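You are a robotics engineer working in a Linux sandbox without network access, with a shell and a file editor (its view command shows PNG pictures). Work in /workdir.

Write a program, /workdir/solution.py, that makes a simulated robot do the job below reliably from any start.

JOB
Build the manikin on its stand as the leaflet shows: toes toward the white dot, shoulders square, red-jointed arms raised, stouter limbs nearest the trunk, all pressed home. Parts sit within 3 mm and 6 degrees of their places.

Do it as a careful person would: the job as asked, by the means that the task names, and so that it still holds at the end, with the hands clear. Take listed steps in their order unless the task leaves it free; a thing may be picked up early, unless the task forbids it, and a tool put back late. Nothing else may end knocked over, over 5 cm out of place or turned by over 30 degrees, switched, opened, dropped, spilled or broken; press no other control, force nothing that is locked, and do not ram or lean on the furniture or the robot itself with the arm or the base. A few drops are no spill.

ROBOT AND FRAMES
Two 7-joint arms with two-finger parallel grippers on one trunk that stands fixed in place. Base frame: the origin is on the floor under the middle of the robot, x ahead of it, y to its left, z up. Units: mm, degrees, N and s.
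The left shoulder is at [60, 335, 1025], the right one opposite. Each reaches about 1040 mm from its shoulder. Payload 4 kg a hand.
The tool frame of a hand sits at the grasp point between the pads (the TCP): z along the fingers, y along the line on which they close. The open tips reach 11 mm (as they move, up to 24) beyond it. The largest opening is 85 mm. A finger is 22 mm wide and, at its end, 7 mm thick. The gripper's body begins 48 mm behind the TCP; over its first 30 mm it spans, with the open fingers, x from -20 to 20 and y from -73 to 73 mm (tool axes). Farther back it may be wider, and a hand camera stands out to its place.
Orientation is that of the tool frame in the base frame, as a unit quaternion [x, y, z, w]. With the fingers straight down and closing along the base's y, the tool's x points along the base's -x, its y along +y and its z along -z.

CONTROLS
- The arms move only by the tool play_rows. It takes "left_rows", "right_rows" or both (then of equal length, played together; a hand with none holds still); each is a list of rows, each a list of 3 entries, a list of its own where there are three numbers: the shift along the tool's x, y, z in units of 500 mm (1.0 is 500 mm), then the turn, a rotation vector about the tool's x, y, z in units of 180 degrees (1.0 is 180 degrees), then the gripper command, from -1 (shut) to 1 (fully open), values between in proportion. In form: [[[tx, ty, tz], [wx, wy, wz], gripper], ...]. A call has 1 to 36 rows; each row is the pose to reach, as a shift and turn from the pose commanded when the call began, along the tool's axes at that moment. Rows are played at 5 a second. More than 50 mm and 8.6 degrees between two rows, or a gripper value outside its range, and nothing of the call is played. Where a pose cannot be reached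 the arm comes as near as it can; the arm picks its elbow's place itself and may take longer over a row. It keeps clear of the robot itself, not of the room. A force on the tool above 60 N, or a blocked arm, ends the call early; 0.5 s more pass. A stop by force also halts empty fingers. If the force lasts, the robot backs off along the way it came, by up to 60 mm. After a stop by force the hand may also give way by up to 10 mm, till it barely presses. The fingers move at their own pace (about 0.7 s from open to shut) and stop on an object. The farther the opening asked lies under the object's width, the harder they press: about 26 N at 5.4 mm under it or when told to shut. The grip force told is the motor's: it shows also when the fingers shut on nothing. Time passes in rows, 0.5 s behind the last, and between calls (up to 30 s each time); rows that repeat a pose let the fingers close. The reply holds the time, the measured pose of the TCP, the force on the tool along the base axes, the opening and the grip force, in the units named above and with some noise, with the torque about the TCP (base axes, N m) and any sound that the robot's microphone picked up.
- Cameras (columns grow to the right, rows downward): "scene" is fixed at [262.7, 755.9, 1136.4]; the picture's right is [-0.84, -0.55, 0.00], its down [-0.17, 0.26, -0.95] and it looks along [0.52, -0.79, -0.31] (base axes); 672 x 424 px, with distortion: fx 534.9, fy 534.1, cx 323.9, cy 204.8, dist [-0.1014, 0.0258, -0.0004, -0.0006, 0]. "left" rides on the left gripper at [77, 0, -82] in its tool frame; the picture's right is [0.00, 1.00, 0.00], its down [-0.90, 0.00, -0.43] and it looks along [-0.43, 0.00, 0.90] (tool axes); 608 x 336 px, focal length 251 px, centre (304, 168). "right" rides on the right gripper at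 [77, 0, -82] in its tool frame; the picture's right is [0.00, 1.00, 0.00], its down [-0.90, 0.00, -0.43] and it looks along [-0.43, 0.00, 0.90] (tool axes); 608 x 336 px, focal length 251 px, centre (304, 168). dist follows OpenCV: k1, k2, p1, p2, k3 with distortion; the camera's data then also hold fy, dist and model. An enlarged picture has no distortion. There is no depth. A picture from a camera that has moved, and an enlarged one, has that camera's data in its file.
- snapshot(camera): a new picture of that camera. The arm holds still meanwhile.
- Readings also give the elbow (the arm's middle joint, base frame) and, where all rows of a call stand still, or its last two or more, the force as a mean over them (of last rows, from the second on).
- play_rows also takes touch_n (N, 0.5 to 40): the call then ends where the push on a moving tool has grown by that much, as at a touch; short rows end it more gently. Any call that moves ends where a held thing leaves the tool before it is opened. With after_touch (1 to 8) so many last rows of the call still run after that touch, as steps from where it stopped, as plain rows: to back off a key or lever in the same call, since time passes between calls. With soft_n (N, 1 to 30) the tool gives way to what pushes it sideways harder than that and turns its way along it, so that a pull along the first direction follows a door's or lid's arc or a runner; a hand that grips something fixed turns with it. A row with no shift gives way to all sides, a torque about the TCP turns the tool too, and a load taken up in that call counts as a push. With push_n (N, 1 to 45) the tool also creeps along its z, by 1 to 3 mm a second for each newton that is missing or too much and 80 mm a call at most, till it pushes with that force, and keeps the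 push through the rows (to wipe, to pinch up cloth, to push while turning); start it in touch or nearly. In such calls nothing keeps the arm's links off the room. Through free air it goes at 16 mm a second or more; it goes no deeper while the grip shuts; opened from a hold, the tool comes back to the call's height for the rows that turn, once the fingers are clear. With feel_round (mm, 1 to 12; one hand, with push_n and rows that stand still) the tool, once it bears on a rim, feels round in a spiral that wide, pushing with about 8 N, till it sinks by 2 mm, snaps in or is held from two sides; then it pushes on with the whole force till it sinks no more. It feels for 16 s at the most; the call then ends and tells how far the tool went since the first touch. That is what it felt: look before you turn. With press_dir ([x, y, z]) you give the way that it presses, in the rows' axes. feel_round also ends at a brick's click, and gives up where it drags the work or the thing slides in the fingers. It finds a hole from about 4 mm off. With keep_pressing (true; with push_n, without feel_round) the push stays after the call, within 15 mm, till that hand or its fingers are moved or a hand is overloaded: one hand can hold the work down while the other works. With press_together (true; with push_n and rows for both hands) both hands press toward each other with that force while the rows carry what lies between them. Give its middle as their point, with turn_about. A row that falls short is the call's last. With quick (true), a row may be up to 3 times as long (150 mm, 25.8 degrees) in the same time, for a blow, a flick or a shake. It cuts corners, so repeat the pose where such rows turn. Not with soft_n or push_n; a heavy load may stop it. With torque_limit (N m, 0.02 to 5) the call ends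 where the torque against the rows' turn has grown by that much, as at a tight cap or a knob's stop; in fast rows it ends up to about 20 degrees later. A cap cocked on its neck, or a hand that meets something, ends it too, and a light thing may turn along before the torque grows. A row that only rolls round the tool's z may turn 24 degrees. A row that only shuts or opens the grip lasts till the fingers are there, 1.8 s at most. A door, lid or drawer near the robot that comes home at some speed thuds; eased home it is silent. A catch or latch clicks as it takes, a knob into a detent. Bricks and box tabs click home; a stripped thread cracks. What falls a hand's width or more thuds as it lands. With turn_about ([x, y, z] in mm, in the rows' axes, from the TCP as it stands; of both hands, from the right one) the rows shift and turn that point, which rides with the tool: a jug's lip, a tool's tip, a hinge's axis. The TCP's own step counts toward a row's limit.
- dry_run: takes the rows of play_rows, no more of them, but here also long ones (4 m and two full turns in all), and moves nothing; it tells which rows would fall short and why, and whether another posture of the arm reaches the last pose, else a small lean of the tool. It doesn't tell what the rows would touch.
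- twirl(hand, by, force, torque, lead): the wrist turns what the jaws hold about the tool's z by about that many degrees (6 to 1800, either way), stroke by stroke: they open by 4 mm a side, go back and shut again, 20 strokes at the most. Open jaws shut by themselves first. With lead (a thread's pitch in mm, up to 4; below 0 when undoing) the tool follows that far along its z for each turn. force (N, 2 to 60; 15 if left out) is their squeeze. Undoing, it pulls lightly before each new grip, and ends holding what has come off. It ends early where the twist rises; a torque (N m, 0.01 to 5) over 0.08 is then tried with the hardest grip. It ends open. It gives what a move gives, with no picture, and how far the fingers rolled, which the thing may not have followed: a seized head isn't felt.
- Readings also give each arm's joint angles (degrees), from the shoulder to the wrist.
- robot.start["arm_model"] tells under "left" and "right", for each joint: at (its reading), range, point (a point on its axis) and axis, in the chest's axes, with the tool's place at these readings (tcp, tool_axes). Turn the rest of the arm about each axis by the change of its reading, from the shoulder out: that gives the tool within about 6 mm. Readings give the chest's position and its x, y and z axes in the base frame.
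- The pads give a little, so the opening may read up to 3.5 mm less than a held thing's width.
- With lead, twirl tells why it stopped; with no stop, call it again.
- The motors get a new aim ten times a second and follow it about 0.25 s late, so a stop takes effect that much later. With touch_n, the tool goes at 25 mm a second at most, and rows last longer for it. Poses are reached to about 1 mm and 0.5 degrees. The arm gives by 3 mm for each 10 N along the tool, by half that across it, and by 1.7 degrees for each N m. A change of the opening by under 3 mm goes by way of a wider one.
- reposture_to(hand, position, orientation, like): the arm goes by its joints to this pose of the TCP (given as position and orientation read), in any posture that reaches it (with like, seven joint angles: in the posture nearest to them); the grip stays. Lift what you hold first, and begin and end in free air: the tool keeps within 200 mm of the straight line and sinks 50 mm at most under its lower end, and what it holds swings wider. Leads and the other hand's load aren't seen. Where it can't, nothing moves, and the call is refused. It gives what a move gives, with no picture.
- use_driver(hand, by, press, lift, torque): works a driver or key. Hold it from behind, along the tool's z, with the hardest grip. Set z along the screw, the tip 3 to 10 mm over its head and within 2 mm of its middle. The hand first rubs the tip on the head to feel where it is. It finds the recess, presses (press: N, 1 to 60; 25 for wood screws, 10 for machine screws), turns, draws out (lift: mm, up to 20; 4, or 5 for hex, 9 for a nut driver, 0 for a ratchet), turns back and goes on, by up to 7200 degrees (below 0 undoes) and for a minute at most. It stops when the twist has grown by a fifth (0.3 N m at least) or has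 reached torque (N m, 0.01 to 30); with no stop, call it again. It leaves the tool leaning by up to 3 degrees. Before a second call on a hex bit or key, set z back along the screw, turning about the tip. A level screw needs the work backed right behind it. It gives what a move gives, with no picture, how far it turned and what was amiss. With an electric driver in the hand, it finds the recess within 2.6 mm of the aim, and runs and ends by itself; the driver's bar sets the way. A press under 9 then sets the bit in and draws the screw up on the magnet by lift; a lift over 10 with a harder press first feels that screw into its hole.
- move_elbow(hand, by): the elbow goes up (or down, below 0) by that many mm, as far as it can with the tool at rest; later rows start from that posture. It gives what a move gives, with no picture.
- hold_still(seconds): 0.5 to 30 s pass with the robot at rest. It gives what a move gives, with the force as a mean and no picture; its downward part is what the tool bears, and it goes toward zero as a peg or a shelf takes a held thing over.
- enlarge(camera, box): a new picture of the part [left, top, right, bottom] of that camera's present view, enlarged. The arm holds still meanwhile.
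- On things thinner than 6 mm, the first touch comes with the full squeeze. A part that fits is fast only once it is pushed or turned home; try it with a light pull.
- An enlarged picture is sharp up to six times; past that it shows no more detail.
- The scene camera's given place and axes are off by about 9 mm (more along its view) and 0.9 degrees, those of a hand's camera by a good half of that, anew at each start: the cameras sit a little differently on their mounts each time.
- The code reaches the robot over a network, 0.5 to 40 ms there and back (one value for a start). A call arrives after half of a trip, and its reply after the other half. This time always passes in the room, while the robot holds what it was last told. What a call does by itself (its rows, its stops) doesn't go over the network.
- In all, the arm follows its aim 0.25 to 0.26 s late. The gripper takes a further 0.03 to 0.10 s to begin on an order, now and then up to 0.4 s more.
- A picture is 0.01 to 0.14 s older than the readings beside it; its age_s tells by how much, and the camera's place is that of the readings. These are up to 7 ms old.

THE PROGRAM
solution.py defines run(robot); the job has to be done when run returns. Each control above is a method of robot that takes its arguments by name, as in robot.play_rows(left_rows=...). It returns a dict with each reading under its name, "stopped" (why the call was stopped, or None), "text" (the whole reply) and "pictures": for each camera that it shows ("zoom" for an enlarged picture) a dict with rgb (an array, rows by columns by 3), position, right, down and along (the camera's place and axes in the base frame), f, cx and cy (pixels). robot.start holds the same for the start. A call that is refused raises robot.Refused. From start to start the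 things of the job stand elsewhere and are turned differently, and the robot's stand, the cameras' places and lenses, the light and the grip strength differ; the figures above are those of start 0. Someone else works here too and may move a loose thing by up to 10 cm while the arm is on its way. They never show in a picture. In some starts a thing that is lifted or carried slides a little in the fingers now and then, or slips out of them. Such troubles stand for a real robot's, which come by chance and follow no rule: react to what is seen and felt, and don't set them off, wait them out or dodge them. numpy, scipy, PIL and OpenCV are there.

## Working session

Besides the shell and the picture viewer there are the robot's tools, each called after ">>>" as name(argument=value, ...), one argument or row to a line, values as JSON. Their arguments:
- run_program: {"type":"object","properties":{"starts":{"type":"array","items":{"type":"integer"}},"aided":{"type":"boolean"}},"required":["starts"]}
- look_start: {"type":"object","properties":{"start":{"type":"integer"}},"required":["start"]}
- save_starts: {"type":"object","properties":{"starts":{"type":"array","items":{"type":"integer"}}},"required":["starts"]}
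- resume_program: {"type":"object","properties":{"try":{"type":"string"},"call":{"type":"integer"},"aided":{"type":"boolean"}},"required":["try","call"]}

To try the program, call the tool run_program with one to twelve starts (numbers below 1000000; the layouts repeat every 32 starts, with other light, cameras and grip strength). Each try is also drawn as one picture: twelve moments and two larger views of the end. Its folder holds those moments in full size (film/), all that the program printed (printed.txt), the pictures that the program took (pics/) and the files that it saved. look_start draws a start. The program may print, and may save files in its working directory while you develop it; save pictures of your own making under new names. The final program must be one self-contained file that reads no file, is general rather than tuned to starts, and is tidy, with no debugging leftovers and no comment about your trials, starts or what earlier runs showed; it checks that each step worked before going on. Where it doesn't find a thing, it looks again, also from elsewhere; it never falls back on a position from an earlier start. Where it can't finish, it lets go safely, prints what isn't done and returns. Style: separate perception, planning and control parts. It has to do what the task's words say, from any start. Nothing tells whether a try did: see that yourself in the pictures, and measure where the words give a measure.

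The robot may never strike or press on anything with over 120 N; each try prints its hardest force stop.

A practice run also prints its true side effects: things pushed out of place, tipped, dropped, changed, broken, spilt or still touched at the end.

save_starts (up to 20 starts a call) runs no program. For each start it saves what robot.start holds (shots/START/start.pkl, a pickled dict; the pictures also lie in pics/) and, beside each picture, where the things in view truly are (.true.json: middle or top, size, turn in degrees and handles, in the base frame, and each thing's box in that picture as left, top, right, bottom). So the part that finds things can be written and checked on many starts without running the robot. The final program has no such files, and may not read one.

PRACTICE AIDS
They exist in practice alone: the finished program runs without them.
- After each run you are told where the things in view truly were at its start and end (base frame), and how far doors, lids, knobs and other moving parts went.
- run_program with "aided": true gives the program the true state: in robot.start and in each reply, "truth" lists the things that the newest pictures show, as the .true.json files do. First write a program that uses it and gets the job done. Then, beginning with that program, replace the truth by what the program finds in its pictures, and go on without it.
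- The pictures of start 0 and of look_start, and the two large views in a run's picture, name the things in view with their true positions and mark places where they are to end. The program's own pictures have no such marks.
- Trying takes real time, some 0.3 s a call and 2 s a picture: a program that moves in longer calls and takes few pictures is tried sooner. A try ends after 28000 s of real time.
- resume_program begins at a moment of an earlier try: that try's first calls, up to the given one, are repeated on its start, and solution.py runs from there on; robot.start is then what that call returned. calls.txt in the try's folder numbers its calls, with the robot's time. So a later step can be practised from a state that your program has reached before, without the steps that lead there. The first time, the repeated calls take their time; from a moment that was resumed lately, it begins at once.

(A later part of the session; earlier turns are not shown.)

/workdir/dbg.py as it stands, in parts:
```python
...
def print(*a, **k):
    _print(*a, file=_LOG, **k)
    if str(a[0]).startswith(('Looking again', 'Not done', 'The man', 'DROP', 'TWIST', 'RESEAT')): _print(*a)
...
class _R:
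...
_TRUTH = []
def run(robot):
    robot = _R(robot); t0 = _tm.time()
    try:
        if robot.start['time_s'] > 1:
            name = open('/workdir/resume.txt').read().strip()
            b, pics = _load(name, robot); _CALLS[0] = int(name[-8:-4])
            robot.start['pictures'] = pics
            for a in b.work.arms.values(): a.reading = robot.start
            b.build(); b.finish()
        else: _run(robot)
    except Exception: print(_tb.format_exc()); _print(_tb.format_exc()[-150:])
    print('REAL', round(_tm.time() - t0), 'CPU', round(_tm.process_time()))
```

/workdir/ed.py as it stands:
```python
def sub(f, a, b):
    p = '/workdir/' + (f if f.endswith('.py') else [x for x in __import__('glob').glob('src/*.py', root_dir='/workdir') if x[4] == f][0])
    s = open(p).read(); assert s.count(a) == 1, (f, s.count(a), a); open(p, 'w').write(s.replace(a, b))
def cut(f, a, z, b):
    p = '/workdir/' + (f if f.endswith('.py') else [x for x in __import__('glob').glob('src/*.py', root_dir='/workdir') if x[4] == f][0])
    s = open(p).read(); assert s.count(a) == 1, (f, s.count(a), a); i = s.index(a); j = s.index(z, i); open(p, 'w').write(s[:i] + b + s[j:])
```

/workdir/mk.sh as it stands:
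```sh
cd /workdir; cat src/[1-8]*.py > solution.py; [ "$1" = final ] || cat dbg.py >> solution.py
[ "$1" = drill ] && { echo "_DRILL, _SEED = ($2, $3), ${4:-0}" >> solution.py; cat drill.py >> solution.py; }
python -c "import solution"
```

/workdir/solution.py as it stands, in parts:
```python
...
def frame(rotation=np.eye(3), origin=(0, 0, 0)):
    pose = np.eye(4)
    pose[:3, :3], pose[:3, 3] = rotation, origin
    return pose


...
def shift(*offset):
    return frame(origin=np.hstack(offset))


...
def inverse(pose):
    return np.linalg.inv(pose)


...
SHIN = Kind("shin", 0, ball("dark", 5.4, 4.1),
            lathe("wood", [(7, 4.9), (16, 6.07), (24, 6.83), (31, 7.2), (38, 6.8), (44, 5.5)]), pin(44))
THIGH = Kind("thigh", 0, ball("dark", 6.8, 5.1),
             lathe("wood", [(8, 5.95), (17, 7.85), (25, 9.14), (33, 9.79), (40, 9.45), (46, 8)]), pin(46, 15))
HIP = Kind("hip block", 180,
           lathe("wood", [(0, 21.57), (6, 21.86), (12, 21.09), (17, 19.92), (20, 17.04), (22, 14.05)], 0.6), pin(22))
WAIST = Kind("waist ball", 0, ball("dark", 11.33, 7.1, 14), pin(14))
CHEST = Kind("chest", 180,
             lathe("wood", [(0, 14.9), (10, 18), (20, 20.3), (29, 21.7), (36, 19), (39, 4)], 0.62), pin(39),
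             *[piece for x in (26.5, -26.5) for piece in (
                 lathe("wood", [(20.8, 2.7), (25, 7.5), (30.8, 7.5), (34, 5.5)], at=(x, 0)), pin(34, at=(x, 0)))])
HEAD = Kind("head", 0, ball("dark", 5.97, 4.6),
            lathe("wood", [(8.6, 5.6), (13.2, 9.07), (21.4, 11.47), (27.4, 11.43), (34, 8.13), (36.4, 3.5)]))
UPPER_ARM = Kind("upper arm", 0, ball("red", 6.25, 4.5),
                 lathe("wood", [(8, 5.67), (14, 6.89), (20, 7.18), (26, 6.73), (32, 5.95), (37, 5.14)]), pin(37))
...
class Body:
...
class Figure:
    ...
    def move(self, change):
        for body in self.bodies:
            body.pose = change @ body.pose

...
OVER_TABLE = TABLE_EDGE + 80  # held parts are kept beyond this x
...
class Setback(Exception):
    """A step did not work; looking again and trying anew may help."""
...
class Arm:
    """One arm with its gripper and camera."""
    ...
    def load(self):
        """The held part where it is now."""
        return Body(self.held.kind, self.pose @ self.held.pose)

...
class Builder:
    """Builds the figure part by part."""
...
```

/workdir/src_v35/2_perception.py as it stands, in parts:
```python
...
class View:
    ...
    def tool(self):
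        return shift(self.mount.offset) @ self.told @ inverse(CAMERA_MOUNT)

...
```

>>> run_program(
  starts=[717152,331842,841795,439941,897799,787976,946378,839820,747693,619791,94416,945169],
)

```text
start 717152: the program crashed; ended at 192 s after 162 calls; force stops 0; side effects: mk foot1 is still touched; picture: runs/056_start717152/film.png
truly, at the start (base frame, mm): manikin stand middle [765.0, -31.0, 753.0], turned -111.0 degrees; manikin hip block middle [745.0, 263.0, 764.0], turned -82.0 degrees; manikin foot middle [665.0, 202.0, 759.0], turned -82.0 degrees; manikin shin middle [757.0, 174.0, 775.0], turned -82.0 degrees; manikin thigh middle [733.0, 353.0, 779.0], turned -82.0 degrees; manikin foot middle [692.0, -207.0, 759.0], turned -95.0 degrees; manikin shin middle [778.0, -224.0, 775.0], turned -95.0 degrees; manikin thigh middle [762.0, -404.0, 779.0], turned -95.0 degrees; manikin waist ball middle [659.0, 302.0, 760.0], turned -82.0 degrees; manikin chest middle [770.0, -314.0, 772.0], turned -95.0 degrees; manikin head middle [686.0, -357.0, 767.0], turned -95.0 degrees; manikin upper arm middle [679.0, 154.0, 771.0], turned -82.0 degrees; manikin forearm middle [652.0, 352.0, 768.0], turned -82.0 degrees; manikin hand middle [665.0, 253.0, 762.0], turned -82.0 degrees; manikin upper arm middle [691.0, -307.0, 771.0], turned -95.0 degrees; manikin forearm middle [682.0, -407.0, 768.0], turned -95.0 degrees
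truly, at the end (base frame, mm): manikin stand middle [765.0, -31.0, 753.0], turned -111.0 degrees; manikin hip block middle [745.0, 263.0, 764.0], turned -82.0 degrees; manikin foot middle [768.0, -19.0, 769.0], turned -110.0 degrees; manikin shin middle [757.0, 174.0, 775.0], turned -82.0 degrees; manikin thigh middle [733.0, 353.0, 779.0], turned -82.0 degrees; manikin foot middle [695.0, -213.0, 784.0], turned -56.0 degrees; manikin shin middle [779.0, -225.0, 775.0], turned -95.0 degrees; manikin thigh middle [762.0, -404.0, 779.0], turned -95.0 degrees; manikin waist ball middle [659.0, 302.0, 760.0], turned -82.0 degrees; manikin chest middle [771.0, -314.0, 772.0], turned -95.0 degrees; manikin head middle [686.0, -357.0, 767.0], turned -95.0 degrees; manikin upper arm middle [679.0, 154.0, 771.0], turned -82.0 degrees; manikin forearm middle [652.0, 352.0, 768.0], turned -82.0 degrees; manikin hand middle [665.0, 253.0, 762.0], turned -82.0 degrees; manikin upper arm middle [691.0, -307.0, 771.0], turned -95.0 degrees; manikin forearm middle [682.0, -407.0, 768.0], turned -95.0 degrees
Looking again: the foot is not where it was.
Traceback (most recent call last):
  File "solution.py", line 2021, in run
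    builder.build()
    ~~~~~~~~~~~~~^^
  File "solution.py", line 1987, in build
    self.perform(*task)
    ~~~~~~~~~~~~^^^^^^^
  File "solution.py", line 1996, in perform
    method(*arguments)
    ~~~~~~^^^^^^^^^^^^
  File "solution.py", line 1952, in add_part
    self.mount(arm, places[index], move.left)
    ~~~~~~~~~~^^^^^^^^^^^^^^^^^^^^^^^^^^^^^^^
  File "solution.py", line 1843, in mount
    work.travel(arm, halt_before(arm.reach, arm.pose, lift @ at_seat(), arm.width, arm.held, work.bodies, work.ground), at_seat())
    ~~~~~~~~~~~^^^^^^^^^^^^^^^^^^^^^^^^^^^^^^^^^^^^^^^^^^^^^^^^^^^^^^^^^^^^^^^^^^^^^^^^^^^^^^^^^^^^^^^^^^^^^^^^^^^^^^^^^^^^^^^^^^^
  File "solution.py", line 1537, in travel
    retreat = way_to(arm.reach.staging(arm.pose, self.ground.table, arm.held))
                     ~~~~~~~~~~~~~~~~~^^^^^^^^^^^^^^^^^^^^^^^^^^^^^^^^^^^^^^^
  File "solution.py", line 922, in staging
    poses = np.array([frame(tool[:3, :3], (x, 320 * self.side, table + 240)) for x in range(OVER_TABLE if laden else 480, 760, 20)])
                                                                                      ~~~~~^^^^^^^^^^^^^^^^^^^^^^^^^^^^^^^^^^^^^^^
TypeError: 'float' object cannot be interpreted as an integer

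start 331842: the program ran to its end; ended at 795 s after 671 calls; force stops 0; side effects: none; picture: runs/056_start331842/film.png
truly, at the start (base frame, mm): manikin stand middle [736.0, -30.0, 753.0], turned -79.0 degrees; manikin hip block middle [752.0, 282.0, 764.0], turned -99.0 degrees; manikin foot middle [657.0, 247.0, 759.0], turned -99.0 degrees; manikin shin middle [737.0, 193.0, 775.0], turned -99.0 degrees; manikin thigh middle [766.0, 371.0, 779.0], turned -99.0 degrees; manikin foot middle [686.0, -188.0, 759.0], turned -89.0 degrees; manikin shin middle [773.0, -196.0, 775.0], turned -89.0 degrees; manikin thigh middle [778.0, -376.0, 779.0], turned -89.0 degrees; manikin waist ball middle [681.0, 344.0, 760.0], turned -99.0 degrees; manikin chest middle [776.0, -286.0, 772.0], turned -89.0 degrees; manikin head middle [697.0, -338.0, 767.0], turned -89.0 degrees; manikin upper arm middle [656.0, 196.0, 771.0], turned -99.0 degrees; manikin forearm middle [689.0, 394.0, 768.0], turned -99.0 degrees; manikin hand middle [673.0, 295.0, 762.0], turned -99.0 degrees; manikin upper arm middle [696.0, -288.0, 771.0], turned -89.0 degrees; manikin forearm middle [698.0, -388.0, 768.0], turned -89.0 degrees
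truly, at the end (base frame, mm): manikin stand middle [737.0, -30.0, 753.0], turned -79.0 degrees; manikin hip block middle [743.0, -29.0, 876.0], turned -79.0 degrees; manikin foot middle [733.0, -18.0, 769.0], turned -80.0 degrees; manikin shin middle [740.0, -16.0, 797.0], turned -159.0 degrees; manikin thigh middle [740.0, -16.0, 846.0], turned -170.0 degrees; manikin foot middle [738.0, -42.0, 769.0], turned -80.0 degrees; manikin shin middle [745.0, -41.0, 797.0], turned -78.0 degrees; manikin thigh middle [745.0, -41.0, 846.0], turned -68.0 degrees; manikin waist ball middle [743.0, -29.0, 894.0], turned -142.0 degrees; manikin chest middle [743.0, -29.0, 921.0], turned -79.0 degrees; manikin head middle [743.0, -28.0, 955.0], turned -68.0 degrees; manikin upper arm middle [738.0, -3.0, 954.0], turned -168.0 degrees; manikin forearm middle [738.0, -3.0, 988.0], turned -138.0 degrees; manikin hand middle [738.0, -3.0, 1013.0], turned -79.0 degrees; manikin upper arm middle [748.0, -55.0, 954.0], turned -8.0 degrees; manikin forearm middle [747.0, -55.0, 988.0], turned -58.0 degrees
The manikin is built.

start 841795: the program ran to its end; ended at 1085 s after 924 calls; force stops 0; side effects: none; picture: runs/056_start841795/film.png
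truly, at the start (base frame, mm): manikin stand middle [738.0, -55.0, 753.0], turned -90.0 degrees; manikin hip block middle [760.0, 276.0, 764.0], turned -75.0 degrees; manikin foot middle [689.0, 205.0, 759.0], turned -75.0 degrees; manikin shin middle [783.0, 189.0, 775.0], turned -75.0 degrees; manikin thigh middle [737.0, 363.0, 779.0], turned -75.0 degrees; manikin foot middle [648.0, -203.0, 759.0], turned -82.0 degrees; manikin shin middle [736.0, -200.0, 775.0], turned -82.0 degrees; manikin thigh middle [762.0, -378.0, 779.0], turned -82.0 degrees; manikin waist ball middle [670.0, 304.0, 760.0], turned -75.0 degrees; manikin chest middle [749.0, -289.0, 772.0], turned -82.0 degrees; manikin head middle [677.0, -351.0, 767.0], turned -82.0 degrees; manikin upper arm middle [708.0, 158.0, 771.0], turned -75.0 degrees; manikin forearm middle [657.0, 352.0, 768.0], turned -75.0 degrees; manikin hand middle [683.0, 255.0, 762.0], turned -75.0 degrees; manikin upper arm middle [670.0, -301.0, 771.0], turned -82.0 degrees; manikin forearm middle [684.0, -400.0, 768.0], turned -82.0 degrees
truly, at the end (base frame, mm): manikin stand middle [739.0, -55.0, 753.0], turned -90.0 degrees; manikin hip block middle [744.0, -54.0, 876.0], turned -91.0 degrees; manikin foot middle [737.0, -42.0, 769.0], turned -90.0 degrees; manikin shin middle [745.0, -42.0, 797.0], turned -146.0 degrees; manikin thigh middle [745.0, -42.0, 846.0], turned -155.0 degrees; manikin foot middle [737.0, -67.0, 769.0], turned -91.0 degrees; manikin shin middle [745.0, -67.0, 797.0], turned -72.0 degrees; manikin thigh middle [744.0, -67.0, 846.0], turned -61.0 degrees; manikin waist ball middle [744.0, -54.0, 894.0], turned -110.0 degrees; manikin chest middle [744.0, -54.0, 921.0], turned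 -90.0 degrees; manikin head middle [744.0, -54.0, 955.0], turned -61.0 degrees; manikin upper arm middle [744.0, -28.0, 954.0], turned -124.0 degrees; manikin forearm middle [744.0, -28.0, 988.0], turned -105.0 degrees; manikin hand middle [744.0, -28.0, 1013.0], turned 90.0 degrees; manikin upper arm middle [744.0, -81.0, 954.0], turned -21.0 degrees; manikin forearm middle [744.0, -81.0, 988.0], turned -54.0 degrees
Looking again: the stand may have turned with the hand.
Looking again: the stand may have turned with the hand.
The manikin is built.

start 439941: the program ran to its end; ended at 854 s after 725 calls; force stops 0; side effects: none; picture: runs/056_start439941/film.png
truly, at the start (base frame, mm): manikin stand middle [752.0, -4.0, 753.0], turned -69.0 degrees; manikin hip block middle [776.0, 267.0, 764.0], turned -92.0 degrees; manikin foot middle [688.0, 220.0, 759.0], turned -92.0 degrees; manikin shin middle [773.0, 177.0, 775.0], turned -92.0 degrees; manikin thigh middle [780.0, 357.0, 779.0], turned -92.0 degrees; manikin foot middle [672.0, -213.0, 759.0], turned -86.0 degrees; manikin shin middle [759.0, -218.0, 775.0], turned -86.0 degrees; manikin thigh middle [771.0, -397.0, 779.0], turned -86.0 degrees; manikin waist ball middle [698.0, 320.0, 760.0], turned -92.0 degrees; manikin chest middle [765.0, -307.0, 772.0], turned -86.0 degrees; manikin head middle [689.0, -363.0, 767.0], turned -86.0 degrees; manikin upper arm middle [693.0, 170.0, 771.0], turned -92.0 degrees; manikin forearm middle [700.0, 370.0, 768.0], turned -92.0 degrees; manikin hand middle [696.0, 270.0, 762.0], turned -92.0 degrees; manikin upper arm middle [685.0, -313.0, 771.0], turned -86.0 degrees; manikin forearm middle [692.0, -413.0, 768.0], turned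 -86.0 degrees
truly, at the end (base frame, mm): manikin stand middle [752.0, -4.0, 753.0], turned -69.0 degrees; manikin hip block middle [758.0, -2.0, 876.0], turned -69.0 degrees; manikin foot middle [746.0, 7.0, 769.0], turned -72.0 degrees; manikin shin middle [753.0, 9.0, 797.0], turned -141.0 degrees; manikin thigh middle [753.0, 9.0, 846.0], turned -152.0 degrees; manikin foot middle [755.0, -17.0, 769.0], turned -69.0 degrees; manikin shin middle [762.0, -14.0, 797.0], turned -76.0 degrees; manikin thigh middle [762.0, -14.0, 846.0], turned -65.0 degrees; manikin waist ball middle [758.0, -2.0, 894.0], turned -134.0 degrees; manikin chest middle [758.0, -2.0, 921.0], turned -69.0 degrees; manikin head middle [758.0, -2.0, 955.0], turned -65.0 degrees; manikin upper arm middle [749.0, 23.0, 954.0], turned -151.0 degrees; manikin forearm middle [749.0, 23.0, 988.0], turned -111.0 degrees; manikin hand middle [749.0, 23.0, 1013.0], turned -69.0 degrees; manikin forearm middle [767.0, -27.0, 988.0], turned -55.0 degrees; manikin hand middle [767.0, -27.0, 1013.0], turned -70.0 degrees
The manikin is built.

start 897799: the program ran to its end; ended at 863 s after 729 calls; force stops 0; side effects: none; picture: runs/056_start897799/film.png
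truly, at the start (base frame, mm): manikin stand middle [752.0, 17.0, 753.0], turned -109.0 degrees; manikin hip block middle [748.0, 278.0, 764.0], turned -95.0 degrees; manikin foot middle [657.0, 235.0, 759.0], turned -95.0 degrees; manikin shin middle [740.0, 188.0, 775.0], turned -95.0 degrees; manikin thigh middle [756.0, 367.0, 779.0], turned -95.0 degrees; manikin foot middle [676.0, -192.0, 759.0], turned -90.0 degrees; manikin shin middle [764.0, -201.0, 775.0], turned -90.0 degrees; manikin thigh middle [764.0, -381.0, 779.0], turned -90.0 degrees; manikin waist ball middle [672.0, 334.0, 760.0], turned -95.0 degrees; manikin chest middle [764.0, -291.0, 772.0], turned -90.0 degrees; manikin head middle [684.0, -341.0, 767.0], turned -90.0 degrees; manikin upper arm middle [659.0, 185.0, 771.0], turned -95.0 degrees; manikin forearm middle [677.0, 384.0, 768.0], turned -95.0 degrees; manikin hand middle [668.0, 285.0, 762.0], turned -95.0 degrees; manikin upper arm middle [684.0, -291.0, 771.0], turned -90.0 degrees; manikin forearm middle [684.0, -391.0, 768.0], turned -90.0 degrees
truly, at the end (base frame, mm): manikin stand middle [752.0, 17.0, 753.0], turned -109.0 degrees; manikin hip block middle [757.0, 15.0, 876.0], turned -109.0 degrees; manikin foot middle [755.0, 29.0, 769.0], turned -109.0 degrees; manikin shin middle [762.0, 27.0, 797.0], turned -104.0 degrees; manikin thigh middle [762.0, 27.0, 846.0], turned -114.0 degrees; manikin foot middle [747.0, 6.0, 769.0], turned -110.0 degrees; manikin shin middle [753.0, 3.0, 797.0], turned -40.0 degrees; manikin thigh middle [753.0, 3.0, 846.0], turned -29.0 degrees; manikin waist ball middle [757.0, 15.0, 894.0], turned -124.0 degrees; manikin chest middle [757.0, 15.0, 921.0], turned -109.0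 degrees; manikin head middle [757.0, 15.0, 954.0], turned -59.0 degrees; manikin upper arm middle [766.0, 40.0, 954.0], turned -162.0 degrees; manikin forearm middle [766.0, 40.0, 988.0], turned -124.0 degrees; manikin hand middle [766.0, 40.0, 1013.0], turned -108.0 degrees; manikin forearm middle [748.0, -10.0, 988.0], turned -59.0 degrees; manikin hand middle [748.0, -10.0, 1013.0], turned -109.0 degrees
The manikin is built.

start 787976: the program crashed; ended at 396 s after 329 calls; force stops 0; side effects: mk thigh0 is still touched; picture: runs/056_start787976/film.png
truly, at the start (base frame, mm): manikin stand middle [743.0, -2.0, 753.0], turned -89.0 degrees; manikin hip block middle [740.0, 281.0, 764.0], turned -78.0 degrees; manikin foot middle [665.0, 214.0, 759.0], turned -78.0 degrees; manikin shin middle [759.0, 193.0, 775.0], turned -78.0 degrees; manikin thigh middle [722.0, 369.0, 779.0], turned -78.0 degrees; manikin foot middle [660.0, -211.0, 759.0], turned -92.0 degrees; manikin shin middle [747.0, -224.0, 775.0], turned -92.0 degrees; manikin thigh middle [742.0, -404.0, 779.0], turned -92.0 degrees; manikin waist ball middle [652.0, 314.0, 760.0], turned -78.0 degrees; manikin chest middle [744.0, -314.0, 772.0], turned -92.0 degrees; manikin head middle [663.0, -361.0, 767.0], turned -92.0 degrees; manikin upper arm middle [683.0, 167.0, 771.0], turned -78.0 degrees; manikin forearm middle [641.0, 363.0, 768.0], turned -78.0 degrees; manikin hand middle [662.0, 265.0, 762.0], turned -78.0 degrees; manikin upper arm middle [664.0, -311.0, 771.0], turned -92.0 degrees; manikin forearm middle [661.0, -411.0, 768.0], turned -92.0 degrees
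truly, at the end (base frame, mm): manikin stand middle [743.0, -2.0, 753.0], turned -89.0 degrees; manikin hip block middle [740.0, 281.0, 764.0], turned -78.0 degrees; manikin foot middle [742.0, 11.0, 769.0], turned -89.0 degrees; manikin shin middle [749.0, 11.0, 797.0], turned -148.0 degrees; manikin thigh middle [684.0, 231.0, 785.0], turned -140.0 degrees; manikin foot middle [742.0, -14.0, 769.0], turned -89.0 degrees; manikin shin middle [749.0, -14.0, 797.0], turned -81.0 degrees; manikin thigh middle [749.0, -14.0, 846.0], turned -60.0 degrees; manikin waist ball middle [652.0, 314.0, 760.0], turned -78.0 degrees; manikin chest middle [744.0, -314.0, 772.0], turned -92.0 degrees; manikin head middle [663.0, -361.0, 767.0], turned -92.0 degrees; manikin upper arm middle [683.0, 167.0, 771.0], turned -78.0 degrees; manikin forearm middle [641.0, 363.0, 768.0], turned -78.0 degrees; manikin hand middle [662.0, 265.0, 762.0], turned -78.0 degrees; manikin upper arm middle [664.0, -311.0, 771.0], turned -92.0 degrees; manikin forearm middle [661.0, -411.0, 768.0], turned -92.0 degrees
Looking again: the thigh slipped out of the fingers.
Traceback (most recent call last):
  File "solution.py", line 2021, in run
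    builder.build()
    ~~~~~~~~~~~~~^^
  File "solution.py", line 1987, in build
    self.perform(*task)
    ~~~~~~~~~~~~^^^^^^^
  File "solution.py", line 1996, in perform
    method(*arguments)
    ~~~~~~^^^^^^^^^^^^
  File "solution.py", line 1952, in add_part
    self.mount(arm, places[index], move.left)
    ~~~~~~~~~~^^^^^^^^^^^^^^^^^^^^^^^^^^^^^^^
  File "solution.py", line 1843, in mount
    work.travel(arm, halt_before(arm.reach, arm.pose, lift @ at_seat(), arm.width, arm.held, work.bodies, work.ground), at_seat())
    ~~~~~~~~~~~^^^^^^^^^^^^^^^^^^^^^^^^^^^^^^^^^^^^^^^^^^^^^^^^^^^^^^^^^^^^^^^^^^^^^^^^^^^^^^^^^^^^^^^^^^^^^^^^^^^^^^^^^^^^^^^^^^^
  File "solution.py", line 1537, in travel
    retreat = way_to(arm.reach.staging(arm.pose, self.ground.table, arm.held))
                     ~~~~~~~~~~~~~~~~~^^^^^^^^^^^^^^^^^^^^^^^^^^^^^^^^^^^^^^^
  File "solution.py", line 922, in staging
    poses = np.array([frame(tool[:3, :3], (x, 320 * self.side, table + 240)) for x in range(OVER_TABLE if laden else 480, 760, 20)])
                                                                                      ~~~~~^^^^^^^^^^^^^^^^^^^^^^^^^^^^^^^^^^^^^^^
TypeError: 'float' object cannot be interpreted as an integer

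start 946378: the program ran to its end; ended at 1093 s after 933 calls; force stops 0; side effects: none; picture: runs/056_start946378/film.png
truly, at the start (base frame, mm): manikin stand middle [743.0, -10.0, 753.0], turned -101.0 degrees; manikin hip block middle [776.0, 271.0, 764.0], turned -91.0 degrees; manikin foot middle [688.0, 222.0, 759.0], turned -91.0 degrees; manikin shin middle [775.0, 181.0, 775.0], turned -91.0 degrees; manikin thigh middle [777.0, 361.0, 779.0], turned -91.0 degrees; manikin foot middle [657.0, -190.0, 759.0], turned -86.0 degrees; manikin shin middle [745.0, -194.0, 775.0], turned -86.0 degrees; manikin thigh middle [757.0, -374.0, 779.0], turned -86.0 degrees; manikin waist ball middle [697.0, 322.0, 760.0], turned -91.0 degrees; manikin chest middle [751.0, -284.0, 772.0], turned -86.0 degrees; manikin head middle [674.0, -339.0, 767.0], turned -86.0 degrees; manikin upper arm middle [695.0, 172.0, 771.0], turned -91.0 degrees; manikin forearm middle [697.0, 372.0, 768.0], turned -91.0 degrees; manikin hand middle [696.0, 272.0, 762.0], turned -91.0 degrees; manikin upper arm middle [671.0, -290.0, 771.0], turned -86.0 degrees; manikin forearm middle [678.0, -389.0, 768.0], turned -86.0 degrees
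truly, at the end (base frame, mm): manikin stand middle [743.0, -10.0, 753.0], turned -101.0 degrees; manikin hip block middle [749.0, -11.0, 876.0], turned -101.0 degrees; manikin foot middle [744.0, 2.0, 769.0], turned -101.0 degrees; manikin shin middle [751.0, 1.0, 797.0], turned -101.0 degrees; manikin thigh middle [751.0, 1.0, 846.0], turned -112.0 degrees; manikin foot middle [740.0, -22.0, 769.0], turned -102.0 degrees; manikin shin middle [747.0, -23.0, 797.0], turned -27.0 degrees; manikin thigh middle [747.0, -23.0, 846.0], turned -16.0 degrees; manikin waist ball middle [749.0, -11.0, 894.0], turned -112.0 degrees; manikin chest middle [749.0, -11.0, 921.0], turned -101.0 degrees; manikin head middle [749.0, -11.0, 954.0], turned -136.0 degrees; manikin upper arm middle [754.0, 15.0, 954.0], turned -161.0 degrees; manikin forearm middle [754.0, 15.0, 988.0], turned -112.0 degrees; manikin hand middle [754.0, 15.0, 1013.0], turned -102.0 degrees; manikin upper arm middle [744.0, -37.0, 954.0], turned -7.0 degrees; manikin forearm middle [744.0, -37.0, 988.0], turned -57.0 degrees
Looking again: the head slipped out of the fingers.
Looking again: the hand slipped out of the fingers.
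Looking again: the hand was laid out for a better grasp.
The manikin is built.

start 839820: the program ran to its end; ended at 780 s after 649 calls; force stops 0; side effects: none; picture: runs/056_start839820/film.png
truly, at the start (base frame, mm): manikin stand middle [735.0, -44.0, 753.0], turned -87.0 degrees; manikin hip block middle [758.0, 288.0, 764.0], turned -85.0 degrees; manikin foot middle [676.0, 231.0, 759.0], turned -85.0 degrees; manikin shin middle [766.0, 199.0, 775.0], turned -85.0 degrees; manikin thigh middle [751.0, 378.0, 779.0], turned -85.0 degrees; manikin foot middle [681.0, -173.0, 759.0], turned -101.0 degrees; manikin shin middle [765.0, -199.0, 775.0], turned -101.0 degrees; manikin thigh middle [732.0, -376.0, 779.0], turned -101.0 degrees; manikin waist ball middle [674.0, 331.0, 760.0], turned -85.0 degrees; manikin chest middle [748.0, -287.0, 772.0], turned -101.0 degrees; manikin head middle [660.0, -321.0, 767.0], turned -101.0 degrees; manikin upper arm middle [687.0, 182.0, 771.0], turned -85.0 degrees; manikin forearm middle [670.0, 381.0, 768.0], turned -85.0 degrees; manikin hand middle [679.0, 282.0, 762.0], turned -85.0 degrees; manikin upper arm middle [670.0, -272.0, 771.0], turned -101.0 degrees; manikin forearm middle [651.0, -371.0, 768.0], turned -101.0 degrees
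truly, at the end (base frame, mm): manikin stand middle [735.0, -44.0, 753.0], turned -87.0 degrees; manikin hip block middle [741.0, -43.0, 876.0], turned -86.0 degrees; manikin foot middle [733.0, -31.0, 769.0], turned -87.0 degrees; manikin shin middle [741.0, -31.0, 797.0], turned -152.0 degrees; manikin thigh middle [741.0, -31.0, 846.0], turned -162.0 degrees; manikin foot middle [735.0, -56.0, 769.0], turned -87.0 degrees; manikin shin middle [742.0, -56.0, 797.0], turned -87.0 degrees; manikin thigh middle [742.0, -56.0, 846.0], turned -78.0 degrees; manikin waist ball middle [741.0, -43.0, 894.0], turned -131.0 degrees; manikin chest middle [741.0, -43.0, 921.0], turned -87.0 degrees; manikin head middle [742.0, -43.0, 955.0], turned -66.0 degrees; manikin upper arm middle [740.0, -17.0, 954.0], turned -141.0 degrees; manikin forearm middle [740.0, -17.0, 988.0], turned -124.0 degrees; manikin hand middle [740.0, -17.0, 1013.0], turned -87.0 degrees; manikin upper arm middle [743.0, -70.0, 954.0], turned -37.0 degrees; manikin forearm middle [743.0, -70.0, 988.0], turned -78.0 degrees
The manikin is built.

start 747693: the program ran to its end; ended at 829 s after 698 calls; force stops 0; side effects: none; picture: runs/056_start747693/film.png
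truly, at the start (base frame, mm): manikin stand middle [774.0, 20.0, 753.0], turned -88.0 degrees; manikin hip block middle [764.0, 294.0, 764.0], turned -88.0 degrees; manikin foot middle [678.0, 242.0, 759.0], turned -88.0 degrees; manikin shin middle [766.0, 204.0, 775.0], turned -88.0 degrees; manikin thigh middle [761.0, 384.0, 779.0], turned -88.0 degrees; manikin foot middle [691.0, -174.0, 759.0], turned -110.0 degrees; manikin shin middle [770.0, -213.0, 775.0], turned -110.0 degrees; manikin thigh middle [710.0, -383.0, 779.0], turned -110.0 degrees; manikin waist ball middle [682.0, 342.0, 760.0], turned -88.0 degrees; manikin chest middle [740.0, -298.0, 772.0], turned -110.0 degrees; manikin head middle [647.0, -318.0, 767.0], turned -110.0 degrees; manikin upper arm middle [687.0, 192.0, 771.0], turned -88.0 degrees; manikin forearm middle [681.0, 392.0, 768.0], turned -88.0 degrees; manikin hand middle [684.0, 292.0, 762.0], turned -88.0 degrees; manikin upper arm middle [664.0, -271.0, 771.0], turned -110.0 degrees; manikin forearm middle [631.0, -365.0, 768.0], turned -110.0 degrees
truly, at the end (base frame, mm): manikin stand middle [774.0, 20.0, 753.0], turned -88.0 degrees; manikin hip block middle [780.0, 19.0, 876.0], turned -87.0 degrees; manikin foot middle [772.0, 32.0, 769.0], turned -88.0 degrees; manikin shin middle [779.0, 32.0, 797.0], turned -97.0 degrees; manikin thigh middle [779.0, 32.0, 846.0], turned -107.0 degrees; manikin foot middle [773.0, 7.0, 769.0], turned -87.0 degrees; manikin shin middle [780.0, 7.0, 797.0], turned -48.0 degrees; manikin thigh middle [780.0, 7.0, 846.0], turned -38.0 degrees; manikin waist ball middle [780.0, 19.0, 894.0], turned -127.0 degrees; manikin chest middle [780.0, 19.0, 921.0], turned -88.0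 degrees; manikin head middle [780.0, 20.0, 954.0], turned -68.0 degrees; manikin upper arm middle [779.0, 46.0, 954.0], turned -146.0 degrees; manikin forearm middle [779.0, 46.0, 988.0], turned -119.0 degrees; manikin hand middle [779.0, 46.0, 1013.0], turned -89.0 degrees; manikin upper arm middle [781.0, -7.0, 954.0], turned -59.0 degrees; manikin forearm middle [781.0, -7.0, 988.0], turned -87.0 degrees
The manikin is built.

start 619791: the program ran to its end; ended at 953 s after 791 calls; force stops 0; side effects: none; picture: runs/056_start619791/film.png
truly, at the start (base frame, mm): manikin stand middle [744.0, -53.0, 753.0], turned -113.0 degrees; manikin hip block middle [756.0, 267.0, 764.0], turned -97.0 degrees; manikin foot middle [663.0, 228.0, 759.0], turned -97.0 degrees; manikin shin middle [745.0, 177.0, 775.0], turned -97.0 degrees; manikin thigh middle [767.0, 356.0, 779.0], turned -97.0 degrees; manikin foot middle [688.0, -198.0, 759.0], turned -94.0 degrees; manikin shin middle [774.0, -215.0, 775.0], turned -94.0 degrees; manikin thigh middle [760.0, -395.0, 779.0], turned -94.0 degrees; manikin waist ball middle [683.0, 326.0, 760.0], turned -97.0 degrees; manikin chest middle [767.0, -305.0, 772.0], turned -94.0 degrees; manikin head middle [683.0, -348.0, 767.0], turned -94.0 degrees; manikin upper arm middle [664.0, 177.0, 771.0], turned -97.0 degrees; manikin forearm middle [689.0, 376.0, 768.0], turned -97.0 degrees; manikin hand middle [676.0, 277.0, 762.0], turned -97.0 degrees; manikin upper arm middle [687.0, -299.0, 771.0], turned -94.0 degrees; manikin forearm middle [679.0, -398.0, 768.0], turned -94.0 degrees
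truly, at the end (base frame, mm): manikin stand middle [803.0, -80.0, 753.0], turned -113.0 degrees; manikin hip block middle [809.0, -82.0, 876.0], turned -114.0 degrees; manikin foot middle [807.0, -68.0, 769.0], turned -114.0 degrees; manikin shin middle [814.0, -71.0, 797.0], turned -120.0 degrees; manikin thigh middle [814.0, -71.0, 846.0], turned -130.0 degrees; manikin foot middle [797.0, -91.0, 769.0], turned -114.0 degrees; manikin shin middle [804.0, -94.0, 797.0], turned -48.0 degrees; manikin thigh middle [804.0, -94.0, 846.0], turned -37.0 degrees; manikin waist ball middle [809.0, -82.0, 894.0], turned -137.0 degrees; manikin chest middle [809.0, -82.0, 921.0], turned -114.0 degrees; manikin head middle [809.0, -82.0, 955.0], turned -89.0 degrees; manikin upper arm middle [820.0, -58.0, 954.0], turned -150.0 degrees; manikin forearm middle [820.0, -58.0, 988.0], turned -131.0 degrees; manikin hand middle [820.0, -58.0, 1013.0], turned -112.0 degrees; manikin upper arm middle [798.0, -106.0, 954.0], turned -28.0 degrees; manikin forearm middle [798.0, -106.0, 988.0], turned -67.0 degrees
Looking again: the views of the stand disagree.
The manikin is built.

start 94416: the program ran to its end; ended at 829 s after 693 calls; force stops 0; side effects: none; picture: runs/056_start94416/film.png
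truly, at the start (base frame, mm): manikin stand middle [754.0, 17.0, 753.0], turned -124.0 degrees; manikin hip block middle [759.0, 282.0, 764.0], turned -100.0 degrees; manikin foot middle [664.0, 248.0, 759.0], turned -100.0 degrees; manikin shin middle [743.0, 193.0, 775.0], turned -100.0 degrees; manikin thigh middle [775.0, 370.0, 779.0], turned -100.0 degrees; manikin foot middle [682.0, -193.0, 759.0], turned -94.0 degrees; manikin shin middle [768.0, -209.0, 775.0], turned -94.0 degrees; manikin thigh middle [757.0, -389.0, 779.0], turned -94.0 degrees; manikin waist ball middle [689.0, 345.0, 760.0], turned -100.0 degrees; manikin chest middle [763.0, -299.0, 772.0], turned -94.0 degrees; manikin head middle [680.0, -344.0, 767.0], turned -94.0 degrees; manikin upper arm middle [663.0, 198.0, 771.0], turned -100.0 degrees; manikin forearm middle [698.0, 394.0, 768.0], turned -100.0 degrees; manikin hand middle [680.0, 296.0, 762.0], turned -100.0 degrees; manikin upper arm middle [683.0, -294.0, 771.0], turned -94.0 degrees; manikin forearm middle [677.0, -393.0, 768.0], turned -94.0 degrees
truly, at the end (base frame, mm): manikin stand middle [754.0, 17.0, 753.0], turned -124.0 degrees; manikin hip block middle [759.0, 14.0, 876.0], turned -124.0 degrees; manikin foot middle [759.0, 28.0, 769.0], turned -124.0 degrees; manikin shin middle [765.0, 24.0, 797.0], turned -114.0 degrees; manikin thigh middle [765.0, 24.0, 846.0], turned -125.0 degrees; manikin foot middle [746.0, 8.0, 769.0], turned -124.0 degrees; manikin shin middle [752.0, 4.0, 797.0], turned -57.0 degrees; manikin thigh middle [752.0, 4.0, 846.0], turned -38.0 degrees; manikin waist ball middle [759.0, 14.0, 894.0], turned -129.0 degrees; manikin chest middle [759.0, 14.0, 921.0], turned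 -124.0 degrees; manikin head middle [759.0, 14.0, 955.0], turned -68.0 degrees; manikin upper arm middle [773.0, 36.0, 954.0], turned -165.0 degrees; manikin forearm middle [744.0, -8.0, 988.0], turned -134.0 degrees; manikin hand middle [773.0, 36.0, 1013.0], turned -124.0 degrees; manikin upper arm middle [744.0, -8.0, 954.0], turned -38.0 degrees; manikin forearm middle [773.0, 36.0, 988.0], turned -56.0 degrees
The manikin is built.

start 945169: the program ran to its end; ended at 916 s after 792 calls; force stops 0; side effects: none; picture: runs/056_start945169/film.png
truly, at the start (base frame, mm): manikin stand middle [748.0, -9.0, 753.0], turned -107.0 degrees; manikin hip block middle [763.0, 283.0, 764.0], turned -87.0 degrees; manikin foot middle [678.0, 229.0, 759.0], turned -87.0 degrees; manikin shin middle [768.0, 193.0, 775.0], turned -87.0 degrees; manikin thigh middle [759.0, 373.0, 779.0], turned -87.0 degrees; manikin foot middle [691.0, -213.0, 759.0], turned -91.0 degrees; manikin shin middle [778.0, -224.0, 775.0], turned -91.0 degrees; manikin thigh middle [775.0, -404.0, 779.0], turned -91.0 degrees; manikin waist ball middle [681.0, 329.0, 760.0], turned -87.0 degrees; manikin chest middle [776.0, -314.0, 772.0], turned -91.0 degrees; manikin head middle [696.0, -363.0, 767.0], turned -91.0 degrees; manikin upper arm middle [688.0, 179.0, 771.0], turned -87.0 degrees; manikin forearm middle [678.0, 379.0, 768.0], turned -87.0 degrees; manikin hand middle [683.0, 279.0, 762.0], turned -87.0 degrees; manikin upper arm middle [696.0, -313.0, 771.0], turned -91.0 degrees; manikin forearm middle [695.0, -413.0, 768.0], turned -91.0 degrees
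truly, at the end (base frame, mm): manikin stand middle [748.0, -9.0, 753.0], turned -107.0 degrees; manikin hip block middle [753.0, -11.0, 876.0], turned -107.0 degrees; manikin foot middle [750.0, 3.0, 769.0], turned -107.0 degrees; manikin shin middle [757.0, 1.0, 797.0], turned -104.0 degrees; manikin thigh middle [757.0, 1.0, 846.0], turned -114.0 degrees; manikin foot middle [743.0, -21.0, 769.0], turned -108.0 degrees; manikin shin middle [750.0, -23.0, 797.0], turned -38.0 degrees; manikin thigh middle [750.0, -23.0, 846.0], turned -18.0 degrees; manikin waist ball middle [753.0, -11.0, 894.0], turned -114.0 degrees; manikin chest middle [753.0, -11.0, 921.0], turned -107.0 degrees; manikin head middle [753.0, -11.0, 956.0], turned -68.0 degrees; manikin upper arm middle [761.0, 15.0, 954.0], turned -154.0 degrees; manikin forearm middle [761.0, 15.0, 988.0], turned -49.0 degrees; manikin hand middle [761.0, 15.0, 1013.0], turned -108.0 degrees; manikin forearm middle [746.0, -36.0, 988.0], turned -54.0 degrees; manikin hand middle [746.0, -36.0, 1013.0], turned -108.0 degrees
Looking again: the forearm slipped out of the fingers.
The manikin is built.
```

```bash
cd /workdir; cat > e44.py <<'EOF'
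from ed import sub
sub('4', '''        poses = np.array([frame(tool[:3, :3], (x, 320 * self.side, table + 240)) for x in range(OVER_TABLE if laden else 480, 760, 20)])
''', '''        xs = np.arange(OVER_TABLE if laden else 480, 760, 20)
        poses = np.array([frame(tool[:3, :3], (x, 320 * self.side, table + 240)) for x in xs])
''')
sub('dbg.py', '''def run(robot):
    robot = _R(robot); t0 = _tm.time()
''', '''_COV = open('cov.txt', 'w', buffering=1)
def _line(code, n):
    if code.co_filename.endswith('solution.py'): _COV.write(f'{n}\\n')
    return _sys.monitoring.DISABLE
def run(robot):
    robot = _R(robot); t0 = _tm.time()
    _sys.monitoring.use_tool_id(1, 'cov'); _sys.monitoring.register_callback(1, _sys.monitoring.events.LINE, _line); _sys.monitoring.set_events(1, _sys.monitoring.events.LINE)
''')
EOF
python e44.py; grep -n "range(" src/*.py | cut -c1-170; sh mk.sh; python -V
```

```text
src/1_model.py:114:        shares = np.array([(a, b, 8 - a - b) for a in range(9) for b in range(9 - a)]) / 8
src/1_model.py:128:    angles = np.arange(sides) * 2 * np.pi / sides
src/1_model.py:188:            heights = np.array([-apply(turn(axis, a), self.points - weight)[:, 2].min() for a in range(360)])
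src/1_model.py:189:            for angle in range(20, 341 if self.period == 360 else 181):
src/1_model.py:204:    return np.array([turn("z", angle) for angle in range(0, 360, kind.period or 10)])
src/2_perception.py:72:                                          (0, 0), 0.6 * slack) for angle in np.arange(8) * np.pi / 4])
src/2_perception.py:76:        steps = np.arange(-reach - 2, reach + 2.01, 0.5)
src/2_perception.py:84:        rows = np.arange(len(best))
src/2_perception.py:206:        for _ in range(3):
src/3_finding.py:9:    xs, ys = np.arange(520, 960, 3.0), np.arange(-420, 420, 3.0)
src/3_finding.py:22:    poses = [disc.pose @ shift(0, -6, 0) @ turn("z", yaw) @ shift(0, 6, 0) for yaw in range(0, 360, 3)]
src/3_finding.py:23:    circle = np.c_[np.cos(np.arange(12) * np.pi / 6), np.sin(np.arange(12) * np.pi / 6), np.zeros(12)]
src/3_finding.py:62:    xs, ys = np.arange(540, 960, 2.0), np.arange(-560, 560, 2.0)
src/3_finding.py:103:    for label in range(1, count):
src/3_finding.py:135:                 for heading in range(0, max(kind.period, 1), 15)]
src/3_finding.py:185:        shifts = np.array([shift(x, y, 0) for x, y in itertools.product(np.arange(-6, 6.1, 1.5), repeat=2)])
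src/3_finding.py:187:            poses = np.array([shifts @ kind.set_down(turn("z", heading) @ rest, spot) for heading in range(0, 360, 10)])
src/3_finding.py:212:    for _ in range(4):
src/4_planning.py:63:        xs = np.arange(OVER_TABLE if laden else 480, 760, 20)
src/4_planning.py:103:    found, tools = [], [leaning(*angles) for angles in itertools.product(range(-120, 121, 12), range(4, 69, 8))]
src/4_planning.py:188:    for part, seat in itertools.product(parts, range(len(seats))):
src/4_planning.py:208:    spots = np.array([(x, y * side, 0.0) for x in range(620, 730, 10) for y in range(100, 440, 10)])
src/4_planning.py:238:    there = [part.kind.set_down(turn("z", heading) @ frame(part.pose[:3, :3]), spot) for spot in spots for heading in range(0, 360, 20)]
src/4_planning.py:246:    return list(start @ pose_of(np.arange(1, count + 1)[:, None] / count * change))
src/4_planning.py:319:    spine = np.array([[0, 0, z] for z in range(0, -400, -30)] + [[70, 0, -85]])
src/5_control.py:104:        for _ in range(5):
src/5_control.py:151:        for _ in range(8):
src/5_control.py:209:        for _ in range(14):
src/5_control.py:236:        for _ in range(4):
src/6_job.py:71:        for index in range(len(LOOKOUTS)):
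src/6_job.py:359:        for _ in range(3):
src/6_job.py:495:        for _ in range(3 * PATIENCE):
Python 3.13.15
```

View /workdir/runs/056_start717152/film.png

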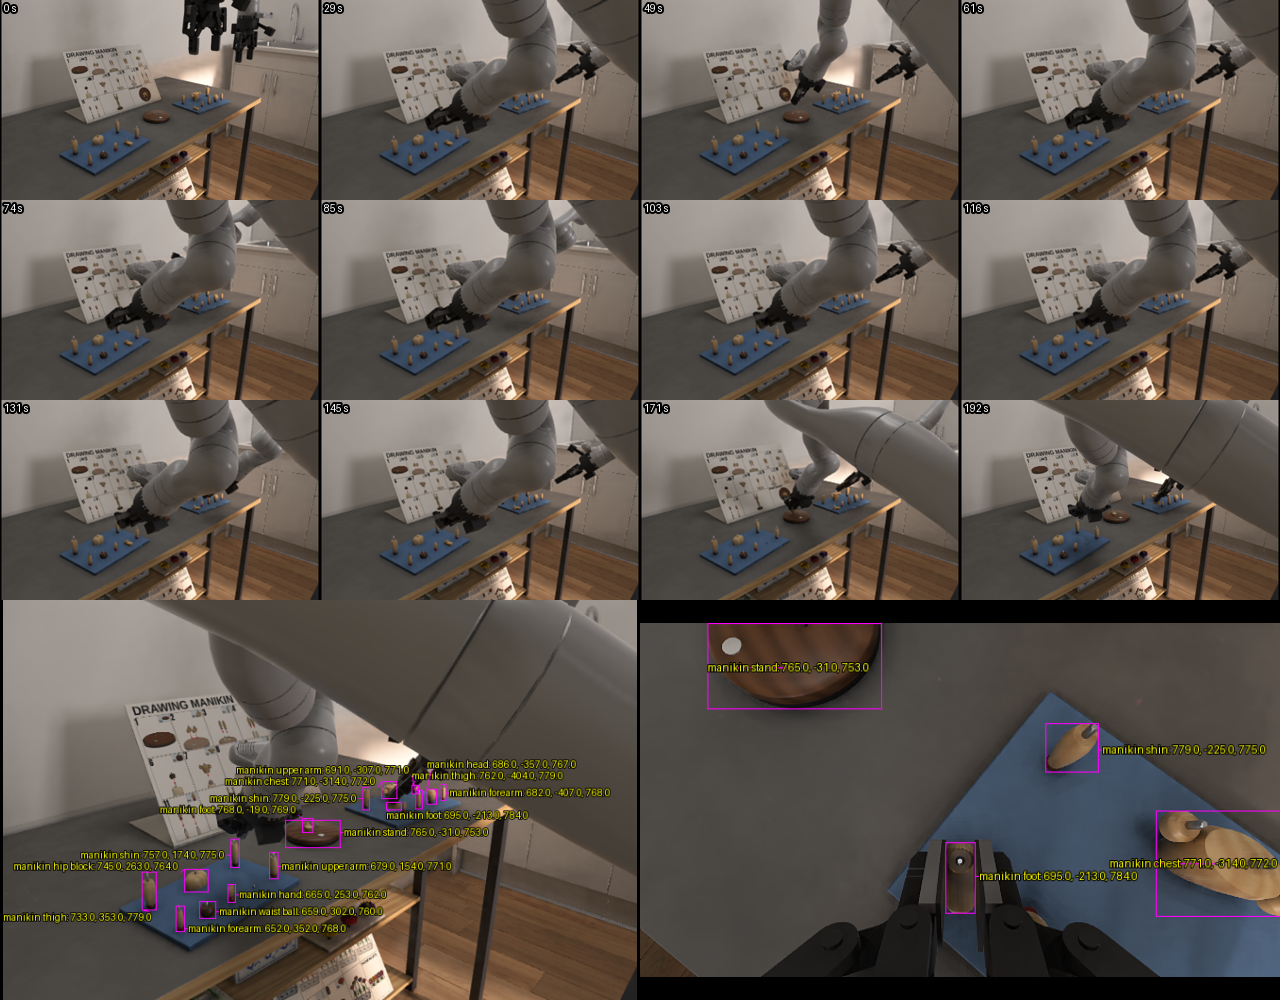

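```bash
cd /workdir; cat > drill2.py <<'EOF'


# ---- development only: forces the rare branches
_SEEN = Counter()
_FORCE = {'cannot': 0, 'fail': 0, 'off': False, 'fatal': False}
_pk0 = Builder.pick
def _pick(s, arm, move):
    _pk0(s, arm, move); k = move.part.kind; _SEEN[k] += 1; n = _SEEN[k]
    if (k, n) in ((SHIN, 1), (HIP, 1), (CHEST, 1)): _FORCE['cannot'] = 2
    if (k, n) == (SHIN, 2): _FORCE['fail'] = 1
    if (k, n) in ((THIGH, 1), (WAIST, 1)): _FORCE['fail'] = 2
    if (k, n) in ((SHIN, 1), (THIGH, 3), (HEAD, 1)): _FORCE['off'] = True
    if (k, n) == (UPPER_ARM, 1): _FORCE['fatal'] = True
    print('DROP-drill', k.name, n, {a: b for a, b in _FORCE.items() if b})
Builder.pick = _pick
_cf2 = Arm.can_follow
def _c3(s, way):
    if s.held and _FORCE['cannot']:
        _FORCE['cannot'] -= 1; return False
    return _cf2(s, way)
Arm.can_follow = _c3
_aim = Builder.aim
def _a3(s, arm, place):
    _aim(s, arm, place)
    if _FORCE['fatal']: raise KeyboardInterrupt
    if _FORCE['fail']:
        _FORCE['fail'] -= 1; raise Setback('a drill')
    if _FORCE['off']:
        _FORCE['off'] = False
        arm.held = Body(arm.held.kind, inverse(arm.pose) @ shift(1.3, -1.3, 0) @ arm.load.pose)
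Builder.aim = _a3
_bd = Builder.build
def _b3(s):
    try: _bd(s)
    except KeyboardInterrupt: pass
Builder.build = _b3
EOF
sh mk.sh; cat drill2.py >> solution.py; python -c "import solution"
```

```text
(no output)
```

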